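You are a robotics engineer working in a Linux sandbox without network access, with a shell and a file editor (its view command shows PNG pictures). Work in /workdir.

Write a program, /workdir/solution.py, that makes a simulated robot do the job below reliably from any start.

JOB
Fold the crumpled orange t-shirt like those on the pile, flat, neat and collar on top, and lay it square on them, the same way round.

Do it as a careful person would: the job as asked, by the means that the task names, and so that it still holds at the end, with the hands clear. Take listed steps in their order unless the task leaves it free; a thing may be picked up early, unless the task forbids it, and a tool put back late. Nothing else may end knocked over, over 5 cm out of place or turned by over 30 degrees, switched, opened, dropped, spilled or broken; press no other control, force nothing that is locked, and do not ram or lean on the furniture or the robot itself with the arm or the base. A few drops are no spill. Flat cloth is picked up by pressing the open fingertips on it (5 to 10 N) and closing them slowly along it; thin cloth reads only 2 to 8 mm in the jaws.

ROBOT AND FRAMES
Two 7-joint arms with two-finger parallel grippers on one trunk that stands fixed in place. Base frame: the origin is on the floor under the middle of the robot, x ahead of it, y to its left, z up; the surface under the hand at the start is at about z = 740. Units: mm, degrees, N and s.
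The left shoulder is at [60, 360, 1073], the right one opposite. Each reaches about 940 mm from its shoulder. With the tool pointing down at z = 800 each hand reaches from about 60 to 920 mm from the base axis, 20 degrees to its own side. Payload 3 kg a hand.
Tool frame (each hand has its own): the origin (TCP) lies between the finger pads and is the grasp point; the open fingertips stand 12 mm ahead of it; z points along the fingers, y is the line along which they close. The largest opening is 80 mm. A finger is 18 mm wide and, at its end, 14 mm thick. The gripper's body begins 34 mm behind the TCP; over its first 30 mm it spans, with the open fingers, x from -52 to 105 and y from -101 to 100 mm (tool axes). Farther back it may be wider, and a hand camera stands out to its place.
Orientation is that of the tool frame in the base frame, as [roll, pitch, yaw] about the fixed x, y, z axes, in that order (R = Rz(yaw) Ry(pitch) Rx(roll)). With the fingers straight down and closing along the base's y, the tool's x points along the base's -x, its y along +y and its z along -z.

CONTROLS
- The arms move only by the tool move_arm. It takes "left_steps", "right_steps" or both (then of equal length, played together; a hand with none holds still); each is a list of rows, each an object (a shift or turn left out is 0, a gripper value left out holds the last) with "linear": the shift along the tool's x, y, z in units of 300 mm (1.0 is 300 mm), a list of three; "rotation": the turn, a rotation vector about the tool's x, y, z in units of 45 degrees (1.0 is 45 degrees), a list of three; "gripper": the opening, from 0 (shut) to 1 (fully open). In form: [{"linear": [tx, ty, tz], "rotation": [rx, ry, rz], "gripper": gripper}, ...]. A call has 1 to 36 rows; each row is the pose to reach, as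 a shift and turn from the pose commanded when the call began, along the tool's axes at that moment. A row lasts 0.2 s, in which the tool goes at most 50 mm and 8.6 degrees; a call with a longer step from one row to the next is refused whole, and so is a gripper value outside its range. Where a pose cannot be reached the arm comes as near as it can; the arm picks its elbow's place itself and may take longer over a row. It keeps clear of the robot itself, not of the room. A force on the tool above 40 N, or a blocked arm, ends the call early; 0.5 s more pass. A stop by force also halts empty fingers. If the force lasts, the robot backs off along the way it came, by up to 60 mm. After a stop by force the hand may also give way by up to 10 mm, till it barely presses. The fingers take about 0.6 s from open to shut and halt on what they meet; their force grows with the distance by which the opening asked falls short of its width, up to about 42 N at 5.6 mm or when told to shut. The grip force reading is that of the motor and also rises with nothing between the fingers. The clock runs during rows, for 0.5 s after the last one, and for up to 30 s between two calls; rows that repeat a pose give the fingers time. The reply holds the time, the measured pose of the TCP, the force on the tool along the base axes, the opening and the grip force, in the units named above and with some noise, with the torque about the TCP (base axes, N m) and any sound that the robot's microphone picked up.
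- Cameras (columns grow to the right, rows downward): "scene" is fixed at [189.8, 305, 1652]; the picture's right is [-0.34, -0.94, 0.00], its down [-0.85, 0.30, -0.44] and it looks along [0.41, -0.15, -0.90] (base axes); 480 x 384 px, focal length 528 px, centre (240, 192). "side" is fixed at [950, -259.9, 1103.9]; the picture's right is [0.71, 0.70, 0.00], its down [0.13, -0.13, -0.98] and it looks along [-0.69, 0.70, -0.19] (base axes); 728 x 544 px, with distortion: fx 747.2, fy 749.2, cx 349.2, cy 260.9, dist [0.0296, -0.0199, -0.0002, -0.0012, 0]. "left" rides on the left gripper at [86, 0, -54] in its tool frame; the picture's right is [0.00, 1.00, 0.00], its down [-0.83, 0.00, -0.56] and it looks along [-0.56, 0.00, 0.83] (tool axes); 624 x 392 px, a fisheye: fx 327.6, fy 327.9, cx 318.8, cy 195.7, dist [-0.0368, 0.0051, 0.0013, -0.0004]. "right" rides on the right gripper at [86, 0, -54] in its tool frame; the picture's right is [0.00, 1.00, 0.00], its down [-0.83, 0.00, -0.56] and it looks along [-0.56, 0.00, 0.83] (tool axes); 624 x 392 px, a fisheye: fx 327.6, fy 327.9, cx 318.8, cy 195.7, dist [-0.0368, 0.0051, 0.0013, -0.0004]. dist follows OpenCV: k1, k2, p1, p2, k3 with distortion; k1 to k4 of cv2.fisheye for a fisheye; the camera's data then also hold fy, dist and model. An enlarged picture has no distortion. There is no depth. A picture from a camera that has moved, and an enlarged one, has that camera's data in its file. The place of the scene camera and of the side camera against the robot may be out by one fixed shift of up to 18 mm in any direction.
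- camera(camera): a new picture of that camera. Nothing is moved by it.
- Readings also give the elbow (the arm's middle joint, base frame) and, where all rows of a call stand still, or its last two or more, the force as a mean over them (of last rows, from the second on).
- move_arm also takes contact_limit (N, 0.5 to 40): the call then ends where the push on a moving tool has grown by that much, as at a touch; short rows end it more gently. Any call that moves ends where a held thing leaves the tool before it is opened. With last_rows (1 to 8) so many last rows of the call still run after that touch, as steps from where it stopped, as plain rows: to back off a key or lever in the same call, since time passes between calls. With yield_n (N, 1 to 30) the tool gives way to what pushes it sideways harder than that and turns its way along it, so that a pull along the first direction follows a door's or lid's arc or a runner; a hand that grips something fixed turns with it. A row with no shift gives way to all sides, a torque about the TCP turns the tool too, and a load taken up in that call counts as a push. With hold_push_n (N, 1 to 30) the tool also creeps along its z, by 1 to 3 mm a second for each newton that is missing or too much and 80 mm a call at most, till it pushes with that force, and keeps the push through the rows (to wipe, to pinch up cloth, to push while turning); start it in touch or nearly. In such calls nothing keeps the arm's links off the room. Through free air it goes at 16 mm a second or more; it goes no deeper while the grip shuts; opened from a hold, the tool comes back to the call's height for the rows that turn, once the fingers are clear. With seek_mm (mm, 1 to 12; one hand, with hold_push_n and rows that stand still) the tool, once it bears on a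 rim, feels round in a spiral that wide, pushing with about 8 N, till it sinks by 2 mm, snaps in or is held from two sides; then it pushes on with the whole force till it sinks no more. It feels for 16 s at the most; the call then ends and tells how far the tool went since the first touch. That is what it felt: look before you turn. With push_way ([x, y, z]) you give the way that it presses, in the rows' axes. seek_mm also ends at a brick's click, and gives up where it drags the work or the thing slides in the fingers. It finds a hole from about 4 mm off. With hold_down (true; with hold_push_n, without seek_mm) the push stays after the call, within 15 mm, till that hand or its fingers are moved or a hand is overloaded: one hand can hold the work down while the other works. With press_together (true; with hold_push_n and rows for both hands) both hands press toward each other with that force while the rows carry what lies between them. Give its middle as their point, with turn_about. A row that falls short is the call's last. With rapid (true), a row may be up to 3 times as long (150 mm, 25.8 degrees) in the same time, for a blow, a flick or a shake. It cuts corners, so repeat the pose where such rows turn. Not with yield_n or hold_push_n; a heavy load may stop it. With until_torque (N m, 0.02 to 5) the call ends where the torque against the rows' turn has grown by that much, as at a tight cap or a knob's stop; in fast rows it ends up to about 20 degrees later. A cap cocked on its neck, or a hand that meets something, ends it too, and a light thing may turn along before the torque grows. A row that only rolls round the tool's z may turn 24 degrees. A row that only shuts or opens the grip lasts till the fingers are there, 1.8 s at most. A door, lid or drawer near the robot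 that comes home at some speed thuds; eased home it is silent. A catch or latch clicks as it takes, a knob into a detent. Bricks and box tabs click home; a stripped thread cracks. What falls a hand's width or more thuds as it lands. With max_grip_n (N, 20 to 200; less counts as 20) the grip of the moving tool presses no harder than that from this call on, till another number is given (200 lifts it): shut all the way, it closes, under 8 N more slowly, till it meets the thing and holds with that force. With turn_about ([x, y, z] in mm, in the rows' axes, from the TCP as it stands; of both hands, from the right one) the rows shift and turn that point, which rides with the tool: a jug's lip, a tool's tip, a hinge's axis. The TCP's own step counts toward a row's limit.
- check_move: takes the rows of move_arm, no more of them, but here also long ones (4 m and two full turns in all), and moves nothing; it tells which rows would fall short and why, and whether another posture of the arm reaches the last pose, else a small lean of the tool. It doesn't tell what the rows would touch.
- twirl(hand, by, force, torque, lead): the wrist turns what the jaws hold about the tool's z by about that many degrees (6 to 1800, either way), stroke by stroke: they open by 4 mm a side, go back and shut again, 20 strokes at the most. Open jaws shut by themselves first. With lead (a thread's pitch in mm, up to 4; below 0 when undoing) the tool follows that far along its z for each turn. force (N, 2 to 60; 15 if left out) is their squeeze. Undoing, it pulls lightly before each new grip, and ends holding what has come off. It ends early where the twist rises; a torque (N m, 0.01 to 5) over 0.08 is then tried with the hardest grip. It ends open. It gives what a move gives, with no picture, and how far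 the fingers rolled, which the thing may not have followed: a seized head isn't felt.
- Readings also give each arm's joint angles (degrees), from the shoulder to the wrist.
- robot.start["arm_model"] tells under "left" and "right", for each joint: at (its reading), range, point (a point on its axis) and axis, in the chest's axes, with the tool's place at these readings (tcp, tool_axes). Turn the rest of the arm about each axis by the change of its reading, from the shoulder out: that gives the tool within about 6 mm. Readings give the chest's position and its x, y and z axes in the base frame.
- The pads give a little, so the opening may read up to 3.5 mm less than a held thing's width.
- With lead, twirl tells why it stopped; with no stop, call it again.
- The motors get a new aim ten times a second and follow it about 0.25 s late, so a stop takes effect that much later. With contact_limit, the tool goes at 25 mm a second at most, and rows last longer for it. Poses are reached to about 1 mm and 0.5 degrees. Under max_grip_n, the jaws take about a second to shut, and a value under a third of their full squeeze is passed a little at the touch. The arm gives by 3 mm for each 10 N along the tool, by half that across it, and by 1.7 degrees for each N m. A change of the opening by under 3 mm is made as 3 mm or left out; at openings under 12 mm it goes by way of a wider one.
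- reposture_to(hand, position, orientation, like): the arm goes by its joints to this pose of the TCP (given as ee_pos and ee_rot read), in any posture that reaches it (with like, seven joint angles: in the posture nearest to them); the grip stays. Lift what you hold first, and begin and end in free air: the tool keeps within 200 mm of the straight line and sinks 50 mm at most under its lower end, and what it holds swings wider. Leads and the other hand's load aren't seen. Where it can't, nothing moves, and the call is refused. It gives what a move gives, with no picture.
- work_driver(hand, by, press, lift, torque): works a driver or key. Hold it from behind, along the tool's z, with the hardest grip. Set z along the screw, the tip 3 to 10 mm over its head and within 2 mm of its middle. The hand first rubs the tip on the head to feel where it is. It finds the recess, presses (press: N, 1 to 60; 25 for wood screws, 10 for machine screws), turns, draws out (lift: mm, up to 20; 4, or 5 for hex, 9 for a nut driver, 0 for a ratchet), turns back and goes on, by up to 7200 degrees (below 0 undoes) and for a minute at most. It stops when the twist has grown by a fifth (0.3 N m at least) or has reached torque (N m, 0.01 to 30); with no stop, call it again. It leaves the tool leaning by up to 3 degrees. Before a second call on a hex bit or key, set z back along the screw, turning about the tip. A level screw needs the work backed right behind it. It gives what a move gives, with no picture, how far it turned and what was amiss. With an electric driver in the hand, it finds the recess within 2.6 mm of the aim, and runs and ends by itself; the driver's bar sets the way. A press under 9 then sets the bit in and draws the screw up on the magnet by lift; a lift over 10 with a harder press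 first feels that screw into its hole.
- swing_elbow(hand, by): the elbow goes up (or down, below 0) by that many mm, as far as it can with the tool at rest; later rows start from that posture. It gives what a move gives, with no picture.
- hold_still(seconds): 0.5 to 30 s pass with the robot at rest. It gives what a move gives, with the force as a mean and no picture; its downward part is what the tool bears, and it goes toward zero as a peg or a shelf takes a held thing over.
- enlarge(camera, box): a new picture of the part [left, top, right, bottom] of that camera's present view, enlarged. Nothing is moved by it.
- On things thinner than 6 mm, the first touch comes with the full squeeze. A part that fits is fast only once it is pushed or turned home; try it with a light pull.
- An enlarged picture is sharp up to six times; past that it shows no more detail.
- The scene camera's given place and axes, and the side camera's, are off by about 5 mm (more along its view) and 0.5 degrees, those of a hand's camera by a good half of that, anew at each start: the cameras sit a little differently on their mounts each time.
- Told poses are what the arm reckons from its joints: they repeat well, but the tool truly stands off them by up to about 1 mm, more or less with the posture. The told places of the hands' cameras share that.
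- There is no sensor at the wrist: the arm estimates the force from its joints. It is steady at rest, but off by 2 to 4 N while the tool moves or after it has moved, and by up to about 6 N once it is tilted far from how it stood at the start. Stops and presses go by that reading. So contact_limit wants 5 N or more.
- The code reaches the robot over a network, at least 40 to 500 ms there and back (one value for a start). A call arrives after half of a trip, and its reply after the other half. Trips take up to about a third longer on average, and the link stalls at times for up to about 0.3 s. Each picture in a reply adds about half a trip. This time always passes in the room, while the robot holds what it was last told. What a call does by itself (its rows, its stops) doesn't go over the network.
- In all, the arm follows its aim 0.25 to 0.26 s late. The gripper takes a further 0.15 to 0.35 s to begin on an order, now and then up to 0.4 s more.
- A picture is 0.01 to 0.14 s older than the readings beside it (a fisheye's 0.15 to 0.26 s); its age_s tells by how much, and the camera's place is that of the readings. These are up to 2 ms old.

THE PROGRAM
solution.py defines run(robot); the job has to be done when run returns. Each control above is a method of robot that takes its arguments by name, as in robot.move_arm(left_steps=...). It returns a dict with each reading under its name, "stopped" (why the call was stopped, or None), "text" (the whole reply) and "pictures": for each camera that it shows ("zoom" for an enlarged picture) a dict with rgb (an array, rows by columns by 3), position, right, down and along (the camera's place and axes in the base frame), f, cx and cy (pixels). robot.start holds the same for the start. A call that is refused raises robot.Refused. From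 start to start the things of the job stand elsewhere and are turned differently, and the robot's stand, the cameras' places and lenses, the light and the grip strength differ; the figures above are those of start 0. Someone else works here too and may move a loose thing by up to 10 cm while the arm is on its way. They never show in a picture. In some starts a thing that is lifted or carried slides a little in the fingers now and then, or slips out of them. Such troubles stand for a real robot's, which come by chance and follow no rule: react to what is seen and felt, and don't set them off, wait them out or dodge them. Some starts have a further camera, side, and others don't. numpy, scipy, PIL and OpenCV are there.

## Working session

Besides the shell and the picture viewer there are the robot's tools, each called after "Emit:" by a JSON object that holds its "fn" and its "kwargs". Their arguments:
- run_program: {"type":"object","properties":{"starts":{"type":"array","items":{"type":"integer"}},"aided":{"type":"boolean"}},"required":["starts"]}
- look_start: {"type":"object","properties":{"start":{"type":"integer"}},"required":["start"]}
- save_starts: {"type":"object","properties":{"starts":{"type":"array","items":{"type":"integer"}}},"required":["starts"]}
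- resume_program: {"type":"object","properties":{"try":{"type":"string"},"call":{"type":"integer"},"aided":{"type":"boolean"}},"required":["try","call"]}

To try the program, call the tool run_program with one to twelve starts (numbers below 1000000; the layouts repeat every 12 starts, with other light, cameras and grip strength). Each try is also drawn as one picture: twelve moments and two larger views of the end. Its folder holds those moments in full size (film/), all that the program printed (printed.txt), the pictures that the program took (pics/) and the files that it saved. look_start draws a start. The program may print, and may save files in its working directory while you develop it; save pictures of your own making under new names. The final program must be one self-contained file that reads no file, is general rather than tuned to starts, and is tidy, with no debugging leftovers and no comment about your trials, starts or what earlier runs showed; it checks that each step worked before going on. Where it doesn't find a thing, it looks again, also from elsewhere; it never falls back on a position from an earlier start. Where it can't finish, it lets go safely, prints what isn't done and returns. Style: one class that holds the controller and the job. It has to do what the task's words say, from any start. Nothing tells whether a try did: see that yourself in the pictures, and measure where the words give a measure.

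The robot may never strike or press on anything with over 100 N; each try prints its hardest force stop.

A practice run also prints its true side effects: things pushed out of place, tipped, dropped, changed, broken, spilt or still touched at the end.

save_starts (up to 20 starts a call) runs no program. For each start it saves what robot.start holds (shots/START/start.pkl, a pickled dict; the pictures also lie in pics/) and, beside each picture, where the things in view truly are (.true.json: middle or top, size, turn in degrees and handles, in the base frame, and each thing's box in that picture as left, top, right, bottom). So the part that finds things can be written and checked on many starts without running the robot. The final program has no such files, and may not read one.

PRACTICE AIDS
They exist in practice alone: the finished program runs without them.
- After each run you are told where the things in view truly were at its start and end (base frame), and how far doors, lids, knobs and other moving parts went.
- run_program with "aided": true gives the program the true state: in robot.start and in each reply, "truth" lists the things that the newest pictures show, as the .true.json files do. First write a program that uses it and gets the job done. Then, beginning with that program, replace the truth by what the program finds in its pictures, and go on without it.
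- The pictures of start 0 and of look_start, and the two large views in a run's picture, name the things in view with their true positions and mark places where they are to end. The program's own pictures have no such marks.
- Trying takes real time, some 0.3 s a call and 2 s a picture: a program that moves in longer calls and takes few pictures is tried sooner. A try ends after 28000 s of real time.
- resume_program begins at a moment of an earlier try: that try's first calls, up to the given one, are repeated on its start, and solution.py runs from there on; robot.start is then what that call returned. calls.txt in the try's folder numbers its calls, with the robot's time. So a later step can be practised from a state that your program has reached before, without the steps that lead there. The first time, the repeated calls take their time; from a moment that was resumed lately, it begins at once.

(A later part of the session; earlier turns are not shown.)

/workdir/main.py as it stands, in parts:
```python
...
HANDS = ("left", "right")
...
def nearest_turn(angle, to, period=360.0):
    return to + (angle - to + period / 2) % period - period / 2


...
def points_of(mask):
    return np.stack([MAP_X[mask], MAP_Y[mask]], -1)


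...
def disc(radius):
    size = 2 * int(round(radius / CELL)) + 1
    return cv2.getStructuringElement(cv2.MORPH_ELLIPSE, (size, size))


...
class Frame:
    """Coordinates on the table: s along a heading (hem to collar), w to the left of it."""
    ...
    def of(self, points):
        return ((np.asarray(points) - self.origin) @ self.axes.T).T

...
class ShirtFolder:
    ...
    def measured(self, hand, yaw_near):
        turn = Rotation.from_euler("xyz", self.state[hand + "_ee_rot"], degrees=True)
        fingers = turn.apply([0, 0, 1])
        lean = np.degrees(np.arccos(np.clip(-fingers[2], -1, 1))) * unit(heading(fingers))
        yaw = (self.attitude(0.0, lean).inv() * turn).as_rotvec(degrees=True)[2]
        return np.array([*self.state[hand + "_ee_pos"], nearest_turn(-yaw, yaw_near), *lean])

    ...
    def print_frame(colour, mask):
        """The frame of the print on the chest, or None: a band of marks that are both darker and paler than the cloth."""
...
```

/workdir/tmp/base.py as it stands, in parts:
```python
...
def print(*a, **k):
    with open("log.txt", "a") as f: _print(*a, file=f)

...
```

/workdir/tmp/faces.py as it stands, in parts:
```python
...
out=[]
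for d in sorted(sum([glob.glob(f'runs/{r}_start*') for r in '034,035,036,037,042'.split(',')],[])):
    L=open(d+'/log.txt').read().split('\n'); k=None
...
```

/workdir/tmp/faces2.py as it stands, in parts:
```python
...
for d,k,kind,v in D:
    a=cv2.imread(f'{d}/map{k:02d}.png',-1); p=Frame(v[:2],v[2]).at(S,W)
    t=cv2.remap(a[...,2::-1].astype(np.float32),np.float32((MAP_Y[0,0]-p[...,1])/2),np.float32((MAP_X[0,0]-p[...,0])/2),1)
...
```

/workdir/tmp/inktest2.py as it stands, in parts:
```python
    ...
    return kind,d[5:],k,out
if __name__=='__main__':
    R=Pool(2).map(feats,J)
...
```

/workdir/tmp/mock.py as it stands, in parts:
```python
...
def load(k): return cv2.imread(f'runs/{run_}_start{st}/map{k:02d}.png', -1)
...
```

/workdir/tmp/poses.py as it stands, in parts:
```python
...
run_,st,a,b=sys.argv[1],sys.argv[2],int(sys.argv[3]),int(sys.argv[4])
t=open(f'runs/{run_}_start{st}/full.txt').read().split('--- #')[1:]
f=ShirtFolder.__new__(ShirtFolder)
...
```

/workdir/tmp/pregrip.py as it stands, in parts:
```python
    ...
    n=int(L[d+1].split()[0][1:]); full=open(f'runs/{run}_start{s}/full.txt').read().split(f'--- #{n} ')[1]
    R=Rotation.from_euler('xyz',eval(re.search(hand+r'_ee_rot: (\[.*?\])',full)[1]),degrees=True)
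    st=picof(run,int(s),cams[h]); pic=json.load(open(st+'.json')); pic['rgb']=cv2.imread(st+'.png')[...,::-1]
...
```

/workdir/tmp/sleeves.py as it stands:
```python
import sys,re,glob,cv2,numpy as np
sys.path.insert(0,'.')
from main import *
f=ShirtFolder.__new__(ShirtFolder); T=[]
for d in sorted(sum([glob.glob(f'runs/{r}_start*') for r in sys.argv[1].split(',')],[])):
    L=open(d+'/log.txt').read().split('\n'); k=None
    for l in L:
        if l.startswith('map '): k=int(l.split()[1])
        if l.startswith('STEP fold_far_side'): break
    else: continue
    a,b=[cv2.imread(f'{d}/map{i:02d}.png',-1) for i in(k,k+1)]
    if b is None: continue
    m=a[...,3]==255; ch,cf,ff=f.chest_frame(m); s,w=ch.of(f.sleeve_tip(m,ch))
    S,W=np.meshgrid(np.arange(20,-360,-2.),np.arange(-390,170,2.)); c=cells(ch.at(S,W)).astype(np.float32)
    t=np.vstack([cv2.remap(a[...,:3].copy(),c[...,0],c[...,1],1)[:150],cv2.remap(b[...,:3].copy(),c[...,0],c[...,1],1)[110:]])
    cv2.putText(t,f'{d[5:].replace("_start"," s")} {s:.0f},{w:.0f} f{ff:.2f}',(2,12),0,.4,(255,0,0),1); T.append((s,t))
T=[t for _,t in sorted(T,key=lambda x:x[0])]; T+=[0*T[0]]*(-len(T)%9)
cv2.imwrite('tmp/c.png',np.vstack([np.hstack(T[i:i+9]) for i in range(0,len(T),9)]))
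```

View /workdir/tmp/c.png

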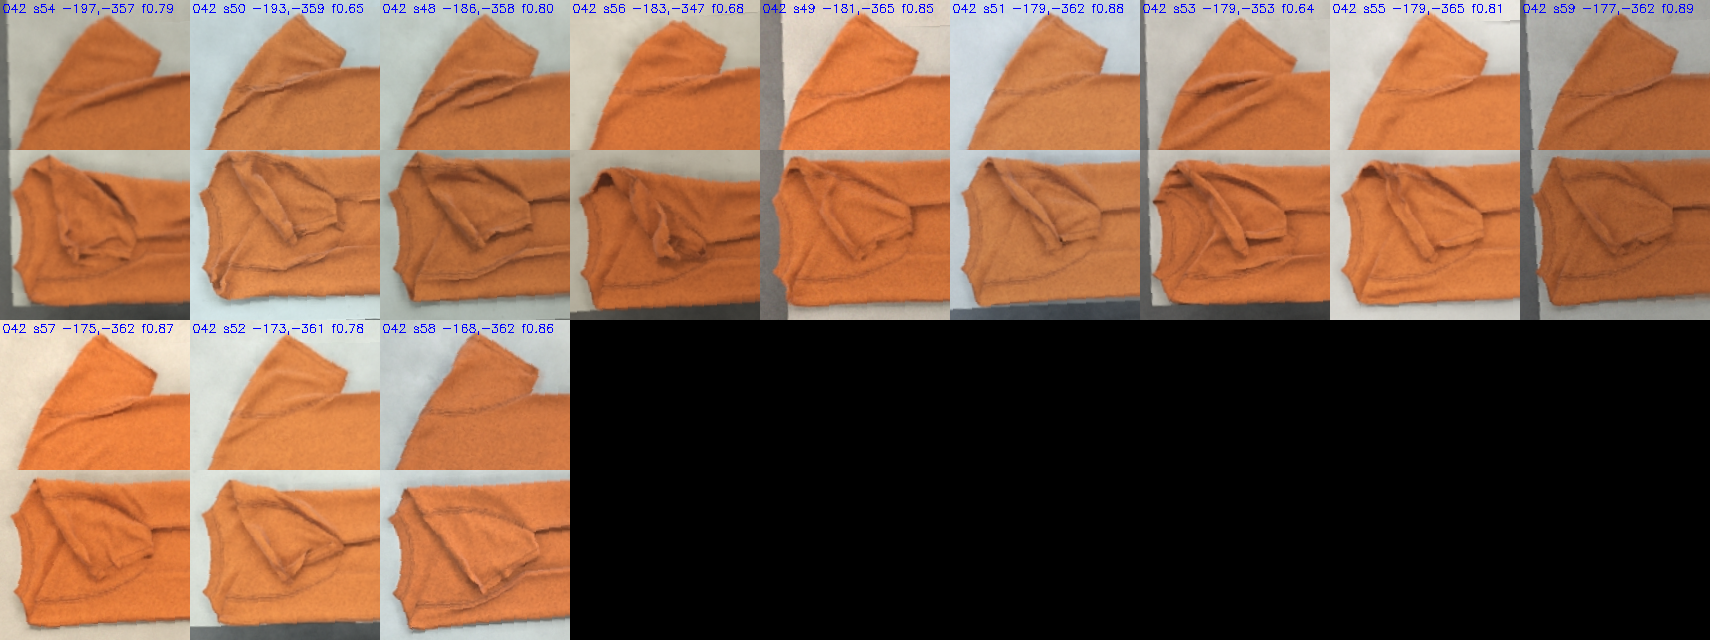

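```bash
cd /workdir; python tmp/sleeves.py 035,036,037 | tail -3 | cut -c1-200; for r in 035 036 037 042; do echo == $r; for d in runs/${r}_start*; do echo -n "${d#runs/}: "; grep -h "^strip flaws" $d/log.txt | cut -c13-150 | tr '\n' '|'; echo; done; done | cut -c1-420
```

```text
== 035
035_start0: [0.2 0.3 0.5 0.2] [[2, 2, 4, 3, 1, 0, 0, -1, -3, -3, -3, -4], [5, 6, 3, 2, 0, -2, -3, -4, -2, -2, 0, 1]]|
035_start1: [0.3 0.7 0.4 0.5] [[1, 2, 1, 0, 0, -1, -2, -2, -3, -3, -6, -10], [2, 2, 5, 3, -1, -6, -5, -5, -6, 0, 0, 3]]|
035_start10: [0.6 0.2 0.6 0.3] [[7, 7, 5, 2, 3, 2, 2, 0, 0, 0, 0, -6], [4, 4, 6, 5, 4, 3, 1, 0, 0, 0, 0, -3]]|
035_start11: 
035_start2: [0.2 0.  0.4 0.1] [[4, 3, 4, 4, 3, 3, 2, 0, 1, 1, 3, 2], [1, 2, 5, 5, 4, 2, 0, -2, 0, 2, 2, 3]]|
035_start3: [0.2 1.3 0.8 1.1] [[-12, -12, -12, -11, -9, -7, -7, -10, -12, -15, -15, -17], [-11, -9, -9, -10, -12, -16, -20, -19, -11, -2, 9, 11]]|[0.3 0.3 0.6 0.4] [[-7, 0, 1, 0, 1, 0, 0, -1, 2, 2, 2, -5], [4, 5, 2, -2, -1, -2, 0, 0, 2, 5, 7, 8]]|
035_start4: [0.2 0.5 0.9 0.1] [[5, 5, 1, 0, 2, 3, 6, 5, 3, 4, 4, -2], [6, 7, 6, 1, 1, 0, 2, 2, 4, 7, 13, 13]]|
035_start5: [0.2 0.5 0.6 0.4] [[2, 0, 0, -1, 0, 0, 0, -2, -2, -5, -5, -4], [5, 6, 2, 1, -2, -5, -5, -7, -3, 1, 5, 9]]|
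035_start6: [0.3 1.1 0.5 0.8] [[-1, 0, 0, 0, 0, 1, 0, -3, -5, -9, -14, -15], [6, 6, 3, -1, -6, -10, -10, -10, -5, 0, 6, 7]]|[0.3 0.4 0.8 0.8] [[0, 1, 1, 4, 4, 3, 3, 0, 0, -2, -4, -15], [5, 6, 6, 1, 0, -3, -5, -4, -2, 2, 11, 11]]|
035_start7: [0.2 0.2 0.6 0.1] [[7, 5, 5, 5, 5, 5, 5, 3, 3, 0, 3, -1], [8, 6, 8, 6, 4, 1, 0, 1, 2, 7, 8, 4]]|
035_start8: [0.5 0.5 1.  1.8] [[14, 12, 8, 4, 4, 3, 4, 1, 2, 0, -1, -4], [3, 5, 9, 10, 9, 8, 5, 2, 1, -5, -18, -35]]|[0.5 0.2 0.8 0.6] [[4, 0, -1, -1, -2, -2, -4, -6, -5, -7, -6, -11], [-1, 1, 1, 0, -1, -5, -5, -7, -6, 1, 11, 0]]|
035_start9: [ 0.2  0.4  0.8 -0.1] [[7, 3, 3, 3, 3, 5, 7, 5, 4, 5, 4, 6], [2, 4, 4, 6, 8, 6, 2, 2, 3, 6, 11, 1]]|
== 036
036_start0: 
036_start1: [0.2 0.1 0.2 0.1] [[0, 0, 0, 0, -1, 0, 0, 0, 1, 0, 2, 2], [-1, 0, 2, 1, 1, 0, 0, -1, 0, 1, 1, 1]]|
036_start10: 
036_start11: 
036_start2: [0.2 0.5 0.6 0. ] [[9, 5, 4, 3, 4, 2, 4, 0, 1, 1, 3, 2], [4, 4, 5, 4, 5, 1, 0, 0, 0, 2, 4, 7]]|
036_start3: 
036_start4: [0.3 0.9 0.5 0.6] [[5, 4, 2, 1, 1, 0, 0, -3, -3, -6, -6, -11], [4, 5, 7, 2, -1, -4, -6, -6, -4, -1, 6, 6]]|
036_start5: 
036_start6: [0.3 0.8 0.6 0.7] [[-3, -3, -3, -4, -4, -1, -1, -5, -7, -10, -12, -11], [-4, -2, -2, -5, -7, -9, -7, -10, -6, -3, 4, 8]]|
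036_start7: 
036_start8: 
036_start9: [ 0.2  0.2  0.7 -0.1] [[6, 5, 4, 5, 5, 5, 5, 3, 5, 6, 5, 5], [9, 8, 7, 4, 4, 4, 4, 2, 4, 7, 10, 2]]|
== 037
037_start10: 
037_start11: 
037_start12: [0.1 0.3 0.6 0.3] [[6, 3, 4, 2, 1, 0, 0, -2, -3, -5, -4, -4], [3, 7, 7, 5, 0, -3, -4, -6, -4, -2, 2, 7]]|
037_start13: [0.2 0.4 0.5 0.3] [[7, 3, 3, 1, 2, 3, 2, -1, -1, -3, -2, -5], [2, 4, 5, 4, 3, 0, -2, -4, -1, 0, 2, 3]]|
037_start14: [0.1 0.2 0.4 0.1] [[6, 2, 2, 2, 2, 3, 2, 3, 2, 3, 5, 6], [-1, 1, 5, 3, 3, 2, 3, 2, 3, 2, 4, 3]]|
037_start16: [0.2 0.7 0.5 0.4] [[1, 1, 2, 0, 2, 0, 0, -3, -6, -8, -4, -6], [4, 4, 3, 1, 0, -4, -3, -4, -5, -3, 6, 7]]|
037_start18: 
037_start19: [ 0.2  0.5  0.6 -0.1] [[1, 5, 7, 6, 5, 4, 4, 3, 4, 3, 1, 2], [8, 6, 6, 5, 4, 3, 3, 2, 3, 4, 6, 7]]|
037_start20: [0.4 0.7 0.7 0.3] [[3, 1, 1, 0, 1, 0, -1, -4, -5, -6, -3, -4], [4, 4, 2, 0, -3, -3, -4, -5, -4, -1, 9, -1]]|
037_start21: [0.2 0.4 0.5 0.1] [[7, 3, 2, 3, 4, 4, 3, 3, 3, 3, 0, -1], [2, 4, 5, 4, 3, 3, 0, -1, -1, 2, 5, 6]]|
037_start3: 
037_start5: 
== 042
042_start48: [0.4 0.  0.7 0.2] [[-3, 2, 3, 0, -2, -3, 0, -3, 0, -1, 0, -1], [8, 7, 2, 0, -3, -2, -3, -2, 0, 3, 8, 10]]|
042_start49: [ 0.3  0.1  1.1 -0.1] [[7, 6, 8, 6, 6, 5, 5, 2, 1, 2, 4, 4], [8, 9, 9, 7, 7, 4, 4, 1, 4, 5, 7, 15]]|[0.5 0.3 0.6 0.3] [[3, 5, 4, 4, 5, 5, 6, 4, 3, 1, 2, -5], [8, 4, 5, 5, 4, 4, 3, 1, 2, 4, 7, 8]]|
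042_start50: [0.4 0.2 1.1 0.3] [[1, 3, 6, 3, 4, 2, 3, 1, 0, -2, -3, -1], [6, 6, 5, 4, 1, 0, -3, -5, 0, 6, 15, 6]]|
042_start51: [0.2 0.6 0.8 0.4] [[-1, 0, 0, 1, 0, -1, -1, -2, -2, -1, -1, 0], [0, 0, 0, -1, -1, -4, -6, -5, -5, 3, 11, 1]]|
042_start52: [0.4 0.8 0.7 0.5] [[-3, -2, -1, -3, -2, -3, -4, -6, -7, -9, -8, -10], [-2, -1, 0, -2, -4, -6, -7, -7, -6, -4, 10, 3]]|
042_start53: [0.2 0.  0.9 0.3] [[-3, -1, -1, -1, 0, 1, 3, 0, 0, 0, -2, -5], [0, 1, 1, -2, -2, -5, -5, -3, -1, 3, 12, 4]]|
042_start54: [0.2 1.2 1.1 0.9] [[-13, -13, -10, -8, -7, -7, -7, -9, -8, -8, -9, -13], [-1, -2, -7, -11, -10, -14, -16, -12, -7, 0, 9, 15]]|
042_start55: [0.3 0.7 0.8 0.4] [[2, 0, 0, 0, 0, -1, -1, -1, -3, -4, -5, -8], [3, 2, 4, 0, -1, -2, -4, -6, -4, 2, 11, -8]]|
042_start56: [0.4 1.  1.1 1.5] [[-29, -18, -14, -12, -10, -10, -8, -8, -9, -10, -11, -12], [6, -1, -11, -15, -19, -21, -20, -15, -4, 2, 15, 10]]|[0.3 1.4 1.3 1.4] [[-27, -22, -16, -14, -10, -10, -10, -9, -10, -11, -12, -13], [2, -7, -13, -21, -25, -25, -19, -18, -7, 1, 10, 18]]|[0.5 0.2 0.6 0.7] [[-13, -7, -8, -9, -8, -7, -6, -5, -4, -3, 0, -5], [4, 0, -9, -8, -9, -10, -9, -6, -1, 5, 8, 4]]|
042_start57: [0.2 0.2 0.8 0.1] [[4, 4, 4, 4, 3, 2, 3, 1, 1, 1, 4, 3], [3, 3, 5, 3, 4, 3, 2, -1, 0, 4, 11, 10]]|
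042_start58: [0.2 0.2 0.4 0.2] [[-3, 0, -1, -3, -2, -2, -1, -1, -2, -2, 2, 5], [-4, -3, -2, -2, -1, -1, 0, -2, -3, -1, 1, 0]]|
042_start59: [0.2 0.3 0.7 0.2] [[-2, -1, 0, 0, -1, -4, -3, -1, 0, 1, 4, 7], [-1, 0, -1, -1, -2, 1, 0, -2, -1, 0, 5, 10]]|[0.2 0.4 0.7 0.3] [[-6, -1, 0, 0, 0, -3, -4, -2, 1, 1, 6, 10], [-5, 0, 0, 0, 0, 0, 0, -1, 1, 0, 3, 8]]|
```

View /workdir/tmp/c.png

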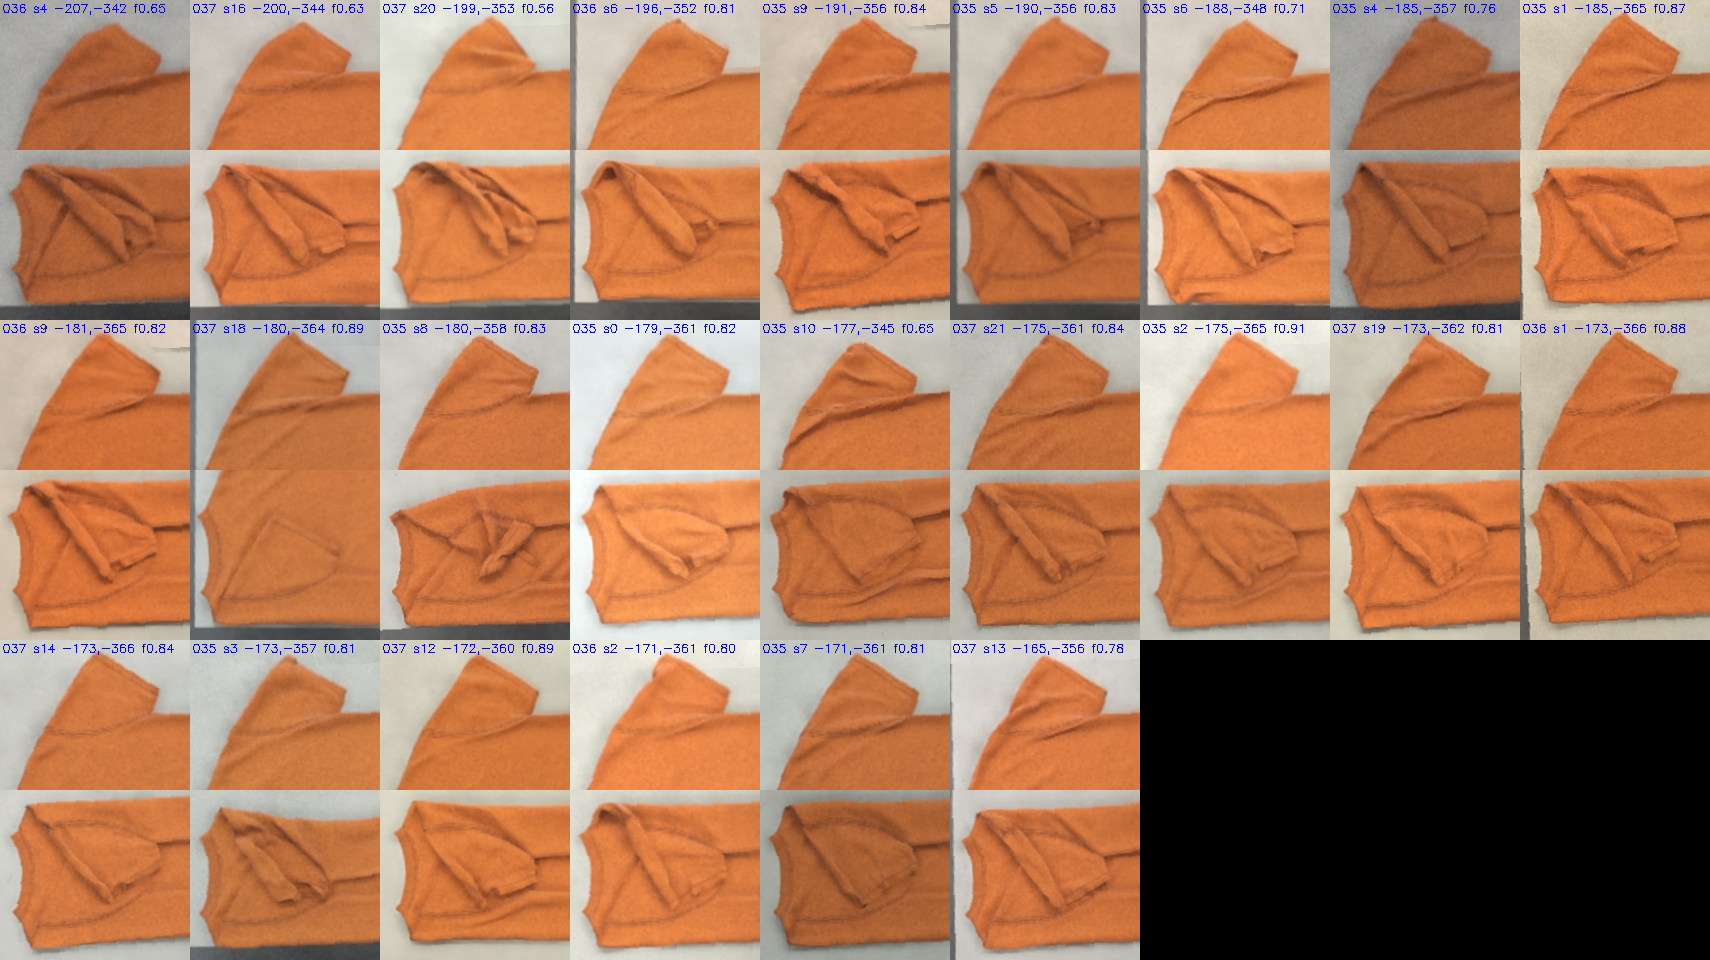

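```bash
cd /workdir; python tmp/tiles.py 5 1.0 042:56:3,4,5,6,7,8,9,10,11,12 042:54:3,4,5,6,7,8,9,10,11 2>&1 | tail -3; for s in 56 54; do echo == $s; grep -E "^(STEP|lay flaws|spots|work|table|SETBACK|touch)" runs/042_start$s/log.txt | cut -c1-110 | uniq | head -60 | grep -v "^work" | tr '\n' '|' | cut -c1-2500; echo; done
```

```text
== 56
table 418.0 774.0 -520.0|STEP shake_out 0 False|touch 272.0 600.5|STEP fold_near_side 0 False|spots [644.6 644.1] [626.9  58.4] 586.0|touch 292.0 617.0|lay flaws [0.5 0.6 0.6 0.1 0.3 0.2 0.4]|STEP fold_far_side 1 True|spots -108.6 -204.0 -566.3 -90.8 12.5|STEP fold_near_side 1 True|spots [687.5 628.1] [654.   55.2] 573.9|touch 287.0 624.0|STEP fold_near_side 2 False|spots [618.6 626.1] [647.1  40.5] 586.4|touch 292.0 618.0|lay flaws [0.2 0.5 0.5 0.1 0.3 0.4 0.4]|STEP fold_far_side 3 True|spots -106.8 -205.7 -566.8 -91.0 11.0|STEP fold_near_side 3 True|spots [686.4 608.7] [669.8  35.8] 573.1|touch 287.0 629.0|STEP fold_near_side 4 False|spots [633.6 610. ] [638.8  18.7] 591.3|touch 292.0 616.0|lay flaws [0.7 0.6 1.  0.2 0.2 0.4 0.2]|STEP fold_far_side 5 True|spots -94.9 -197.8 -558.8 -86.8 6.6|STEP fold_in_half 5 True|STEP lay_on_pile 5 True|

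== 54
table 422.0 526.0 -778.0|STEP shake_out 0 False|touch 310.0 601.7|STEP fold_near_side 0 False|spots [681.6 416. ] [ 618.8 -169.1] 588.5|touch 310.0 618.0|lay flaws [ 0.4  0.2  1.   0.1  0.3  0.4 -0.1]|STEP fold_near_side 1 True|spots [736.4 446.1] [ 705.4 -151.7] 598.6|touch 310.0 610.0|STEP fold_near_side 2 False|spots [700. 459.] [ 688.5 -141.8] 600.9|touch 310.0 617.0|lay flaws [0.4 0.4 0.3 0.3 0.2 0.2 0.1]|STEP fold_far_side 3 True|spots -117.4 -213.0 -572.4 -97.6 2.7|lay flaws [0.2 1.8 1.  7.8 0.1 0.3 7. ]|STEP fold_near_side 3 True|spots [707.5 460.5] [ 668.9 -112.5] 574.4|touch 310.0 625.0|STEP fold_near_side 4 False|spots [662.3 445. ] [ 631.2 -144.7] 590.5|touch 310.0 617.0|lay flaws [0.5 0.7 0.5 0.  0.2 0.4 0.2]|STEP fold_far_side 5 True|spots -112.8 -209.7 -569.0 -89.8 6.9|STEP fold_in_half 5 True|STEP lay_on_pile 5 True|
```

View /workdir/tmp/c.png

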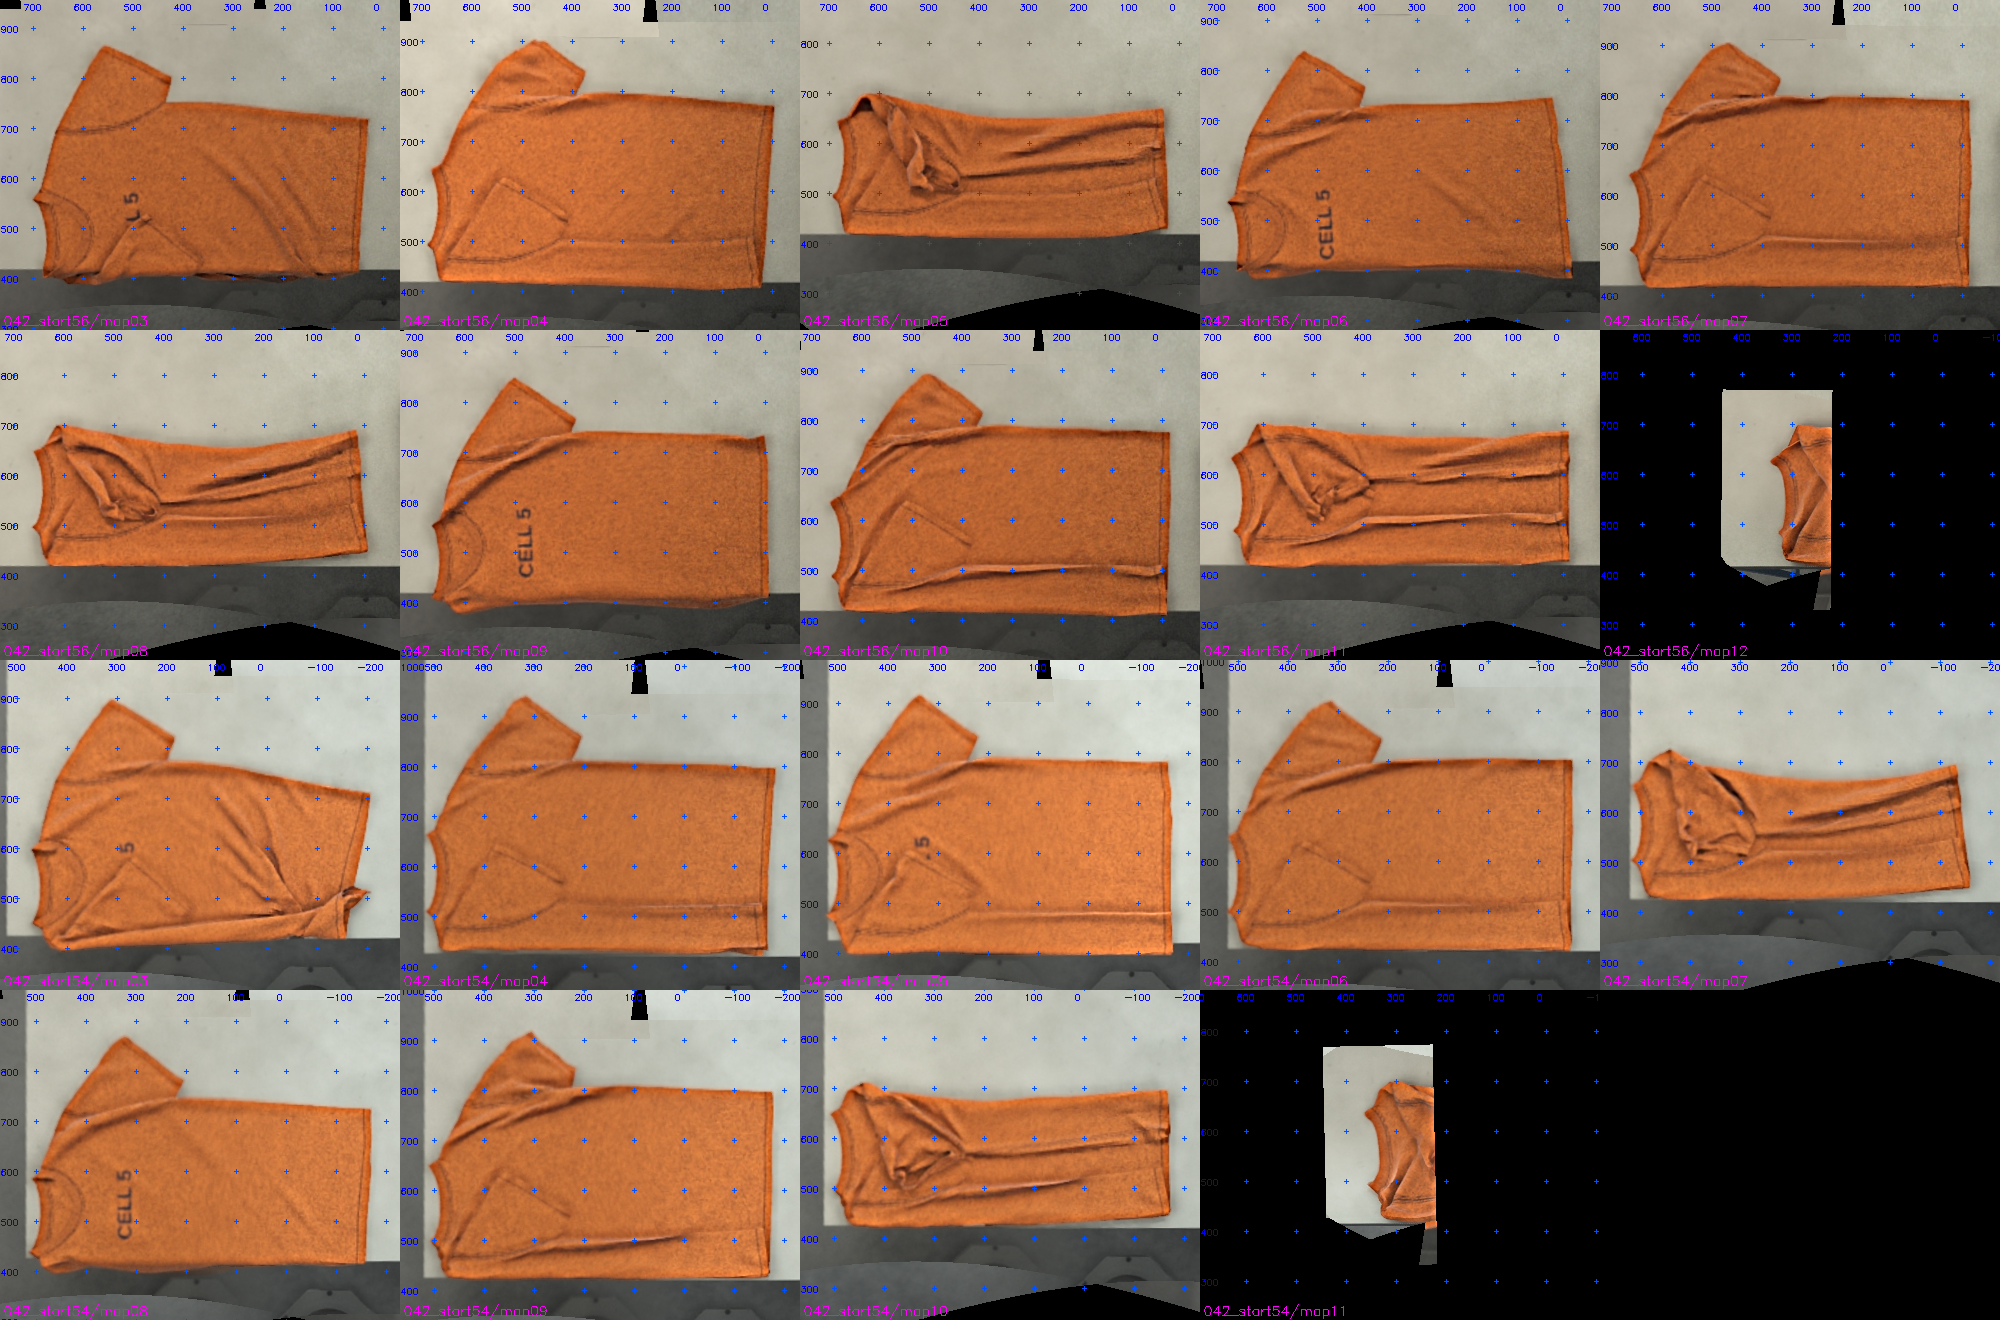

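```bash
cd /workdir; cat tmp/poses.py | head -30; cat > tmp/fartab.py <<'E'
import sys,re,glob,numpy as np
sys.path.insert(0,'.')
from main import *
def pose(txt,h):
    g=lambda k: eval(re.search(h+'_'+k+r': (\[.*?\])',txt)[1])
    f=ShirtFolder.__new__(ShirtFolder); f.state={h+'_ee_pos':g('ee_pos'),h+'_ee_rot':g('ee_rot')}
    return f.measured(h,-60 if h=='left' else 90), float(re.search(h+r'_opening: (\S+)',txt)[1])
np.set_printoptions(precision=0,suppress=True,linewidth=200)
for r in sys.argv[1].split(','):
  for d in sorted(glob.glob(f'runs/{r}_start*')):
    full={int(b.split()[0]):b for b in open(d+'/full.txt').read().split('--- #')[1:]}
    L=open(d+'/log.txt').read().split('STEP ')
    for blk in L:
        if not blk.startswith('fold_far'): continue
        calls=[int(x) for x in re.findall(r'^  #(\d+)',blk,re.M)]
        held=[c for c in calls if pose(full[c],'left')[1]<8 and pose(full[c],'right')[1]<8]
        if not held: continue
        a,b=held[0],held[-1]
        fl=re.search(r'strip flaws (\[.*?\]) (\[\[.*)',blk)
        la,lb,ra,rb=[pose(full[c],h) for h in HANDS for c in (a,b)]
        far=eval(fl[2]) if fl else None
        print(d[5:].replace('_start',' s'),'L',la[0][[0,1,3,4,5]],la[1],'->',lb[0][[0,1,3]],'R',ra[0][[0,1,3,4,5]],'->',rb[0][[0,1,3]],'dy %.0f->%.0f'%(la[0][1]-ra[0][1],lb[0][1]-rb[0][1]),far and ('waist',min(np.add(*far)[:10]),'sh',max(far[1][-2:])))
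E
python tmp/fartab.py 035,036,037,042 | sed 's/np.int64//g; s/\. / /g; s/\.\]/]/g; s/  */ /g'
```

```text
import sys,re,numpy as np
sys.path.insert(0,'.')
from main import *
# poses.py RUN start first last
run_,st,a,b=sys.argv[1],sys.argv[2],int(sys.argv[3]),int(sys.argv[4])
t=open(f'runs/{run_}_start{st}/full.txt').read().split('--- #')[1:]
f=ShirtFolder.__new__(ShirtFolder)
for blk in t:
    n=int(blk.split()[0])
    if not a<=n<=b: continue
    f.state={k:eval(v) for k,v in re.findall(r'^(\w+(?: angles)?): (\[.*\]|[-\d.]+)$',blk,re.M)}
    print(n,f.state['time'],*[f"{h[0]}{np.round(f.measured(h,-90 if h=='left' else 90)).astype(int).tolist()} o{f.state[h+'_opening']}" for h in HANDS])
035 s0 L [812 618 -42 4 -3] 3.1 -> [ 444 618 -138] R [698 138 78 2 9] -> [556 138 102] dy 480->480 ('waist', (-5), 'sh', 1)
035 s1 L [868 254 -42 8 -7] 4.5 -> [ 486 258 -139] R [ 742 -223 89 0 0] -> [ 603 -222 89] dy 476->481 ('waist', (-9), 'sh', 3)
035 s10 L [789 620 -42 0 0] 4.2 -> [ 438 620 -138] R [685 152 83 1 9] -> [549 152 95] dy 468->468 ('waist', (0), 'sh', 0)
035 s2 L [872 320 -36 8 -6] 4.4 -> [ 482 322 -144] R [ 758 -159 90 -0 -0] -> [ 593 -158 90] dy 479->480 ('waist', (-2), 'sh', 3)
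035 s3 L [902 373 -16 18 -5] 3.1 -> [ 536 378 -166] R [ 792 -106 89 0 0] -> [ 632 -104 89] dy 478->482 ('waist', (-29), 'sh', 11)
035 s3 L [898 373 -15 18 -5] 4.1 -> [ 522 375 -165] R [ 794 -104 89 0 0] -> [ 620 -103 89] dy 477->478 ('waist', (-3), 'sh', 8)
035 s4 L [896 351 -17 16 -6] 4.8 -> [ 518 349 -162] R [ 792 -128 90 0 0] -> [ 627 -128 90] dy 479->477 ('waist', (1), 'sh', 13)
035 s5 L [897 311 -21 17 -6] 4.2 -> [ 527 309 -158] R [ 796 -157 90 -0 -0] -> [ 638 -158 90] dy 468->467 ('waist', (-9), 'sh', 9)
035 s6 L [890 318 -23 15 -6] 4.4 -> [ 532 314 -155] R [ 802 -152 90 -0 -0] -> [ 639 -154 90] dy 470->467 ('waist', (-13), 'sh', 7)
035 s6 L [880 318 -27 11 -6] 5.2 -> [ 528 317 -152] R [ 788 -152 90 -0 0] -> [ 638 -154 90] dy 470->470 ('waist', (-4), 'sh', 11)
035 s7 L [866 325 -42 6 -5] 4.8 -> [ 489 324 -138] R [ 753 -160 90 0 0] -> [ 606 -160 90] dy 485->484 ('waist', (4), 'sh', 8)
035 s8 L [898 507 3 23 2] 3.9 -> [ 524 524 -231] R [769 52 61 6 11] -> [612 58 114] dy 456->466 ('waist', (-5), 'sh', -18)
035 s8 L [890 486 -6 19 -2] 4.7 -> [ 526 486 -174] R [788 13 60 6 11] -> [625 13 120] dy 472->473 ('waist', (-13), 'sh', 11)
035 s9 L [867 283 -43 8 -7] 5.3 -> [ 495 290 -139] R [ 738 -173 89 0 -0] -> [ 615 -172 89] dy 456->462 ('waist', (7), 'sh', 11)
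036 s1 L [867 266 -42 7 -7] 4.2 -> [ 489 268 -138] R [ 740 -214 90 0 0] -> [ 606 -213 90] dy 480->481 ('waist', (-1), 'sh', 1)
036 s2 L [875 312 -37 9 -7] 4.1 -> [ 489 316 -144] R [ 756 -174 89 0 0] -> [ 597 -172 89] dy 486->488 ('waist', (0), 'sh', 7)
036 s4 L [878 322 -33 10 -6] 4.8 -> [ 521 322 -147] R [ 787 -129 90 -0 -0] -> [ 631 -129 90] dy 450->451 ('waist', (-9), 'sh', 6)
036 s6 L [890 306 -23 14 -6] 4.4 -> [ 531 302 -155] R [ 803 -154 90 0 -0] -> [ 633 -156 90] dy 460->458 ('waist', (-15), 'sh', 8)
036 s9 L [883 308 -28 12 -6] 5.3 -> [ 490 312 -154] R [ 753 -171 89 0 0] -> [ 608 -170 89] dy 478->482 ('waist', (5), 'sh', 10)
037 s12 L [818 638 -24 8 -4] 4.6 -> [ 445 637 -156] R [713 141 63 6 12] -> [546 142 116] dy 496->496 ('waist', (-8), 'sh', 7)
037 s13 L [859 275 -41 5 -4] 3.8 -> [ 485 272 -137] R [ 756 -218 91 0 -0] -> [ 601 -220 91] dy 493->491 ('waist', (-5), 'sh', 3)
037 s14 L [875 308 -36 9 -7] 4.7 -> [ 487 311 -144] R [ 737 -174 90 -0 0] -> [ 615 -174 90] dy 482->485 ('waist', (3), 'sh', 4)
037 s16 L [890 342 -19 14 -5] 4.9 -> [ 524 349 -163] R [ 787 -123 89 0 0] -> [ 628 -121 89] dy 465->470 ('waist', (-11), 'sh', 7)
037 s19 L [877 315 -31 9 -6] 4.6 -> [ 491 324 -151] R [ 748 -165 89 0 -0] -> [ 602 -164 89] dy 481->487 ('waist', (5), 'sh', 7)
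037 s20 L [900 445 -10 20 -3] 4.0 -> [ 528 446 -171] R [786 -22 77 2 7] -> [639 -22 102] dy 467->468 ('waist', (-9), 'sh', 9)
037 s21 L [870 314 -42 7 -7] 4.6 -> [ 491 316 -138] R [ 760 -172 90 0 -0] -> [ 598 -171 90] dy 486->487 ('waist', (2), 'sh', 6)
042 s48 L [795 576 -43 -0 0] 5.2 -> [ 434 607 -139] R [665 124 89 -0 0] -> [548 126 89] dy 453->481 ('waist', (-5), 'sh', 10)
042 s49 L [874 302 -37 9 -6] 4.2 -> [ 482 323 -145] R [ 746 -172 89 -0 -0] -> [ 598 -169 89] dy 473->492 ('waist', (3), 'sh', 15)
042 s49 L [856 324 -42 3 -3] 4.6 -> [ 482 330 -138] R [ 740 -158 90 0 0] -> [ 606 -160 90] dy 482->489 ('waist', (5), 'sh', 8)
042 s50 L [842 307 -43 0 0] 4.3 -> [ 495 345 -139] R [ 731 -134 89 0 0] -> [ 585 -130 89] dy 440->475 ('waist', (-4), 'sh', 15)
042 s51 L [909 357 -10 22 -4] 4.4 -> [ 534 381 -172] R [ 772 -106 89 -0 0] -> [ 653 -104 89] dy 463->485 ('waist', (-7), 'sh', 11)
042 s52 L [899 348 -15 17 -5] 4.6 -> [ 523 360 -165] R [ 773 -138 89 0 0] -> [ 642 -138 89] dy 486->498 ('waist', (-13), 'sh', 10)
042 s53 L [895 319 -22 16 -6] 4.0 -> [ 531 338 -160] R [ 787 -139 89 0 0] -> [ 630 -137 89] dy 458->475 ('waist', (-4), 'sh', 12)
042 s54 L [904 310 -15 20 -5] 4.8 -> [ 532 345 -166] R [ 795 -144 90 -0 0] -> [ 639 -144 90] dy 455->489 None
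042 s54 L [900 302 -18 19 -6] 3.0 -> [ 530 330 -162] R [ 790 -154 90 0 0] -> [ 649 -156 90] dy 456->486 ('waist', (-23), 'sh', 15)
042 s55 L [867 311 -42 7 -6] 4.3 -> [ 488 328 -138] R [ 737 -163 90 0 0] -> [ 619 -164 90] dy 474->492 ('waist', (-7), 'sh', 11)
042 s56 L [887 472 -11 17 -4] 4.4 -> [ 520 509 -173] R [766 19 82 1 7] -> [623 25 94] dy 454->484 ('waist', (-31), 'sh', 15)
042 s56 L [888 466 -12 17 -3] 4.2 -> [ 522 486 -167] R [783 7 64 4 9] -> [640 6 116] dy 459->480 ('waist', (-35), 'sh', 18)
042 s56 L [877 470 -16 13 -4] 5.6 -> [ 530 484 -165] R [771 8 83 1 7] -> [637 9 95] dy 462->475 ('waist', (-17), 'sh', 8)
042 s57 L [874 306 -37 9 -7] 5.0 -> [ 492 327 -145] R [ 743 -172 89 -0 0] -> [ 599 -169 89] dy 478->496 ('waist', (0), 'sh', 11)
042 s58 L [818 605 -44 4 -4] 4.1 -> [ 440 626 -139] R [671 120 88 0 0] -> [553 124 88] dy 485->502 ('waist', (-7), 'sh', 1)
042 s59 L [867 178 -37 12 -9] 4.0 -> [ 492 200 -145] R [ 734 -296 89 -0 0] -> [ 607 -294 89] dy 474->494 ('waist', (-3), 'sh', 10)
```

```bash
cd /workdir; cat tmp/ed.py; python - <<'E'
import pickle,collections
a=pickle.load(open('tmp/faces.pkl','rb')); print(len(a),a[0],collections.Counter(str(x[2]) for x in a))
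b=pickle.load(open('tmp/faces2.pkl','rb')); print(len(b),[getattr(x,'shape',x) for x in b[0]])
E
ls -t tmp/*.py | head -8
```

```text
class Ed:
    def __init__(s, f='main.py'): s.f = f; s.t = open(f).read()
    def rep(s, a, b):
        assert s.t.count(a) == 1, (s.t.count(a), a)
        s.t = s.t.replace(a, b)
    def between(s, a, b, new):
        assert s.t.count(a) == 1, (s.t.count(a), a)
        i = s.t.index(a); j = s.t.index(b, i)
        s.t = s.t[:i] + new + s.t[j:]
    def save(s): open(s.f, 'w').write(s.t)
265 ('runs/034_start0', 3, 'fold_near_side False', [336.0, 840.0, 102.0, 75.41714, 34.901245]) Counter({'fold_near_side False': 77, 'fold_far_side True': 58, 'fold_in_half True': 43, 'turn True': 36, 'fold_near_side True': 28, 'smooth_sleeve True': 9, 'turn False': 3, 'turn -114.]': 1, 'turn -115.6]': 1, 'turn -142.2]': 1, 'turn -138.3]': 1, 'turn -135.5]': 1, 'turn -124.7]': 1, 'turn -144.9]': 1, 'turn -141.3]': 1, 'turn -119.6]': 1, 'turn -118.8]': 1, 'turn -134.9]': 1})
265 ['034 s0 m3', 'fold_near_side False', (140, 130, 3)]
tmp/fartab.py
tmp/faces2.py
tmp/faces.py
tmp/main_v11.py
tmp/dev.py
tmp/e14.py
tmp/sleeves.py
tmp/e13.py
```

```bash
cd /workdir; cat tmp/faces2.py; cat > tmp/faces3.py <<'E'
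import pickle,sys,cv2,numpy as np
sys.path.insert(0,'.')
from main import *
from multiprocessing import Pool
A=pickle.load(open('tmp/faces.pkl','rb'))
def ink(colour,mask):
    def dip(grid, blur, radius):
        grid = cv2.GaussianBlur(grid, (0, 0), blur)
        return 1 - grid / np.maximum(cv2.morphologyEx(grid, cv2.MORPH_CLOSE, disc(radius)), 0.01)
    tint = (colour[..., 0] - colour[..., 2]) / (colour.sum(axis=2) + 20)
    return (np.minimum(dip(colour[..., 0], 0.8, 14), dip(tint, 1.2, 20)) > 0.13) & (cv2.erode(mask.astype(np.uint8), disc(14)) > 0)
def one(a):
    d,k,kind,c=a
    m=cv2.imread(f'{d}/map{k:02d}.png',-1); col=m[...,2::-1].astype(np.float32); mask=m[...,3]==255
    ch=Frame(c[:2],c[2]); s,w=ch.of(points_of(ink(col,mask)))
    n=int(((abs(s+185)<32)&(abs(w)<90)).sum())
    n2=int(((abs(s+188)<26)&(w<-20)&(w>-90)).sum())
    p=ShirtFolder.print_frame(col,mask)
    return d[5:].replace('_start',' s'),k,kind,n,n2,(np.int32([*ch.of(p.origin),nearest_turn(p.angle-ch.angle,0,180)]).tolist() if p else None),int(c[3])
if __name__=='__main__':
    R=Pool(4).map(one,A); pickle.dump(R,open('tmp/faces3.pkl','wb'))
    import collections
    G=collections.defaultdict(list)
    for r in R: G[r[2] if not r[2].startswith('turn -') else 'turn ?'].append(r)
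    for g,L in G.items():
        print(g,'n',sorted(r[3] for r in L)); print('   n2',sorted(r[4] for r in L)); print('   print',[(r[0],r[1],r[5],r[6]) for r in L if r[5]][:12] if 'False' not in g or 'turn' in g else sum(bool(r[5]) for r in L))
E
python tmp/faces3.py
```

```text
import sys,cv2,pickle,numpy as np
sys.path.insert(0,'.')
from main import *
D=pickle.load(open('tmp/faces.pkl','rb')); S,W=np.meshgrid(np.arange(20,-260,-2.),np.arange(130,-130,-2.),indexing='ij')
def dip(grid, blur, radius):
    grid = cv2.GaussianBlur(grid, (0, 0), blur)
    return 1 - grid / np.maximum(cv2.morphologyEx(grid, cv2.MORPH_CLOSE, disc(radius)), 0.01)
R=[]
for d,k,kind,v in D:
    a=cv2.imread(f'{d}/map{k:02d}.png',-1); p=Frame(v[:2],v[2]).at(S,W)
    t=cv2.remap(a[...,2::-1].astype(np.float32),np.float32((MAP_Y[0,0]-p[...,1])/2),np.float32((MAP_X[0,0]-p[...,0])/2),1)
    R.append((d[5:].replace('_start',' s')+f' m{k}',kind,t))
pickle.dump(R,open('tmp/faces2.pkl','wb'))
T=[]
for n,kind,t in R:
    if n.startswith('042') and (kind.startswith('turn') or n.endswith((' m3',' m4'))):
        tint=(t[...,0]-t[...,2])/(t.sum(2)+20); ink=np.minimum(dip(t[...,0],.8,14),dip(tint,1.2,20))>0.13
        u=np.uint8(t[...,::-1]).copy(); u[ink]=(255,0,0); cv2.putText(u,n[4:],(2,10),0,.35,(255,0,0)); T.append(u)
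im=np.vstack([np.hstack(T[i::3][:12]) for i in range(3)]); cv2.imwrite('tmp/c.png',cv2.resize(im,None,fx=1.3,fy=1.3))
fold_near_side False n [0, 0, 0, 0, 0, 1, 1, 1, 38, 43, 43, 51, 59, 64, 64, 67, 68, 69, 69, 71, 73, 75, 76, 78, 78, 78, 80, 80, 80, 83, 84, 84, 84, 84, 85, 85, 87, 87, 88, 89, 89, 90, 90, 95, 100, 102, 103, 106, 107, 109, 113, 115, 117, 120, 127, 134, 138, 139, 139, 139, 159, 162, 166, 167, 195, 196, 215, 243, 271, 280, 293, 315, 325, 328, 337, 385, 407]
   n2 [0, 0, 0, 0, 0, 0, 1, 1, 27, 38, 43, 43, 51, 59, 64, 67, 68, 69, 69, 69, 71, 75, 76, 78, 78, 78, 80, 80, 80, 83, 84, 84, 84, 84, 85, 85, 85, 87, 87, 88, 89, 90, 90, 92, 95, 97, 99, 100, 102, 102, 103, 103, 105, 105, 106, 107, 109, 109, 113, 117, 117, 120, 120, 128, 129, 138, 139, 142, 147, 148, 153, 156, 157, 167, 171, 172, 196]
   print 22
smooth_sleeve True n [0, 0, 0, 0, 0, 0, 0, 0, 2]
   n2 [0, 0, 0, 0, 0, 0, 0, 0, 0]
   print []
fold_near_side True n [0, 0, 0, 0, 0, 0, 0, 0, 0, 0, 0, 0, 0, 0, 0, 0, 0, 0, 0, 0, 0, 0, 0, 1, 9, 11, 18, 89]
   n2 [0, 0, 0, 0, 0, 0, 0, 0, 0, 0, 0, 0, 0, 0, 0, 0, 0, 0, 0, 0, 0, 0, 0, 0, 2, 11, 18, 89]
   print []
fold_far_side True n [0, 0, 0, 0, 0, 0, 0, 0, 0, 0, 0, 0, 0, 0, 0, 0, 0, 0, 0, 0, 0, 0, 0, 0, 0, 0, 0, 0, 0, 0, 0, 0, 0, 0, 0, 0, 0, 0, 0, 0, 0, 0, 0, 0, 0, 0, 0, 0, 0, 0, 0, 0, 0, 0, 0, 0, 1, 79]
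   n2 [0, 0, 0, 0, 0, 0, 0, 0, 0, 0, 0, 0, 0, 0, 0, 0, 0, 0, 0, 0, 0, 0, 0, 0, 0, 0, 0, 0, 0, 0, 0, 0, 0, 0, 0, 0, 0, 0, 0, 0, 0, 0, 0, 0, 0, 0, 0, 0, 0, 0, 0, 0, 0, 0, 0, 0, 0, 79]
   print []
fold_in_half True n [0, 0, 0, 0, 0, 0, 0, 0, 0, 0, 0, 0, 0, 0, 0, 0, 0, 0, 0, 0, 0, 0, 0, 0, 0, 0, 0, 0, 0, 0, 0, 0, 0, 0, 0, 0, 1, 2, 2, 3, 3, 6, 8]
   n2 [0, 0, 0, 0, 0, 0, 0, 0, 0, 0, 0, 0, 0, 0, 0, 0, 0, 0, 0, 0, 0, 0, 0, 0, 0, 0, 0, 0, 0, 0, 0, 0, 0, 0, 0, 0, 0, 0, 0, 0, 0, 0, 6]
   print []
turn ? n [0, 0, 0, 0, 0, 0, 0, 0, 0, 0, 5]
   n2 [0, 0, 0, 0, 0, 0, 0, 0, 0, 0, 0]
   print []
turn True n [0, 0, 0, 0, 0, 0, 0, 0, 0, 0, 0, 0, 0, 0, 0, 0, 0, 0, 0, 0, 0, 0, 0, 0, 0, 0, 0, 0, 0, 0, 0, 0, 0, 0, 0, 0]
   n2 [0, 0, 0, 0, 0, 0, 0, 0, 0, 0, 0, 0, 0, 0, 0, 0, 0, 0, 0, 0, 0, 0, 0, 0, 0, 0, 0, 0, 0, 0, 0, 0, 0, 0, 0, 0]
   print []
turn False n [0, 277, 346]
   n2 [0, 101, 155]
   print [('037 s18', 15, [-191, -12, -4], 78), ('037 s5', 7, [-185, -5, -1], 91), ('042 s53', 2, [-389, 12, -7], 88)]
```

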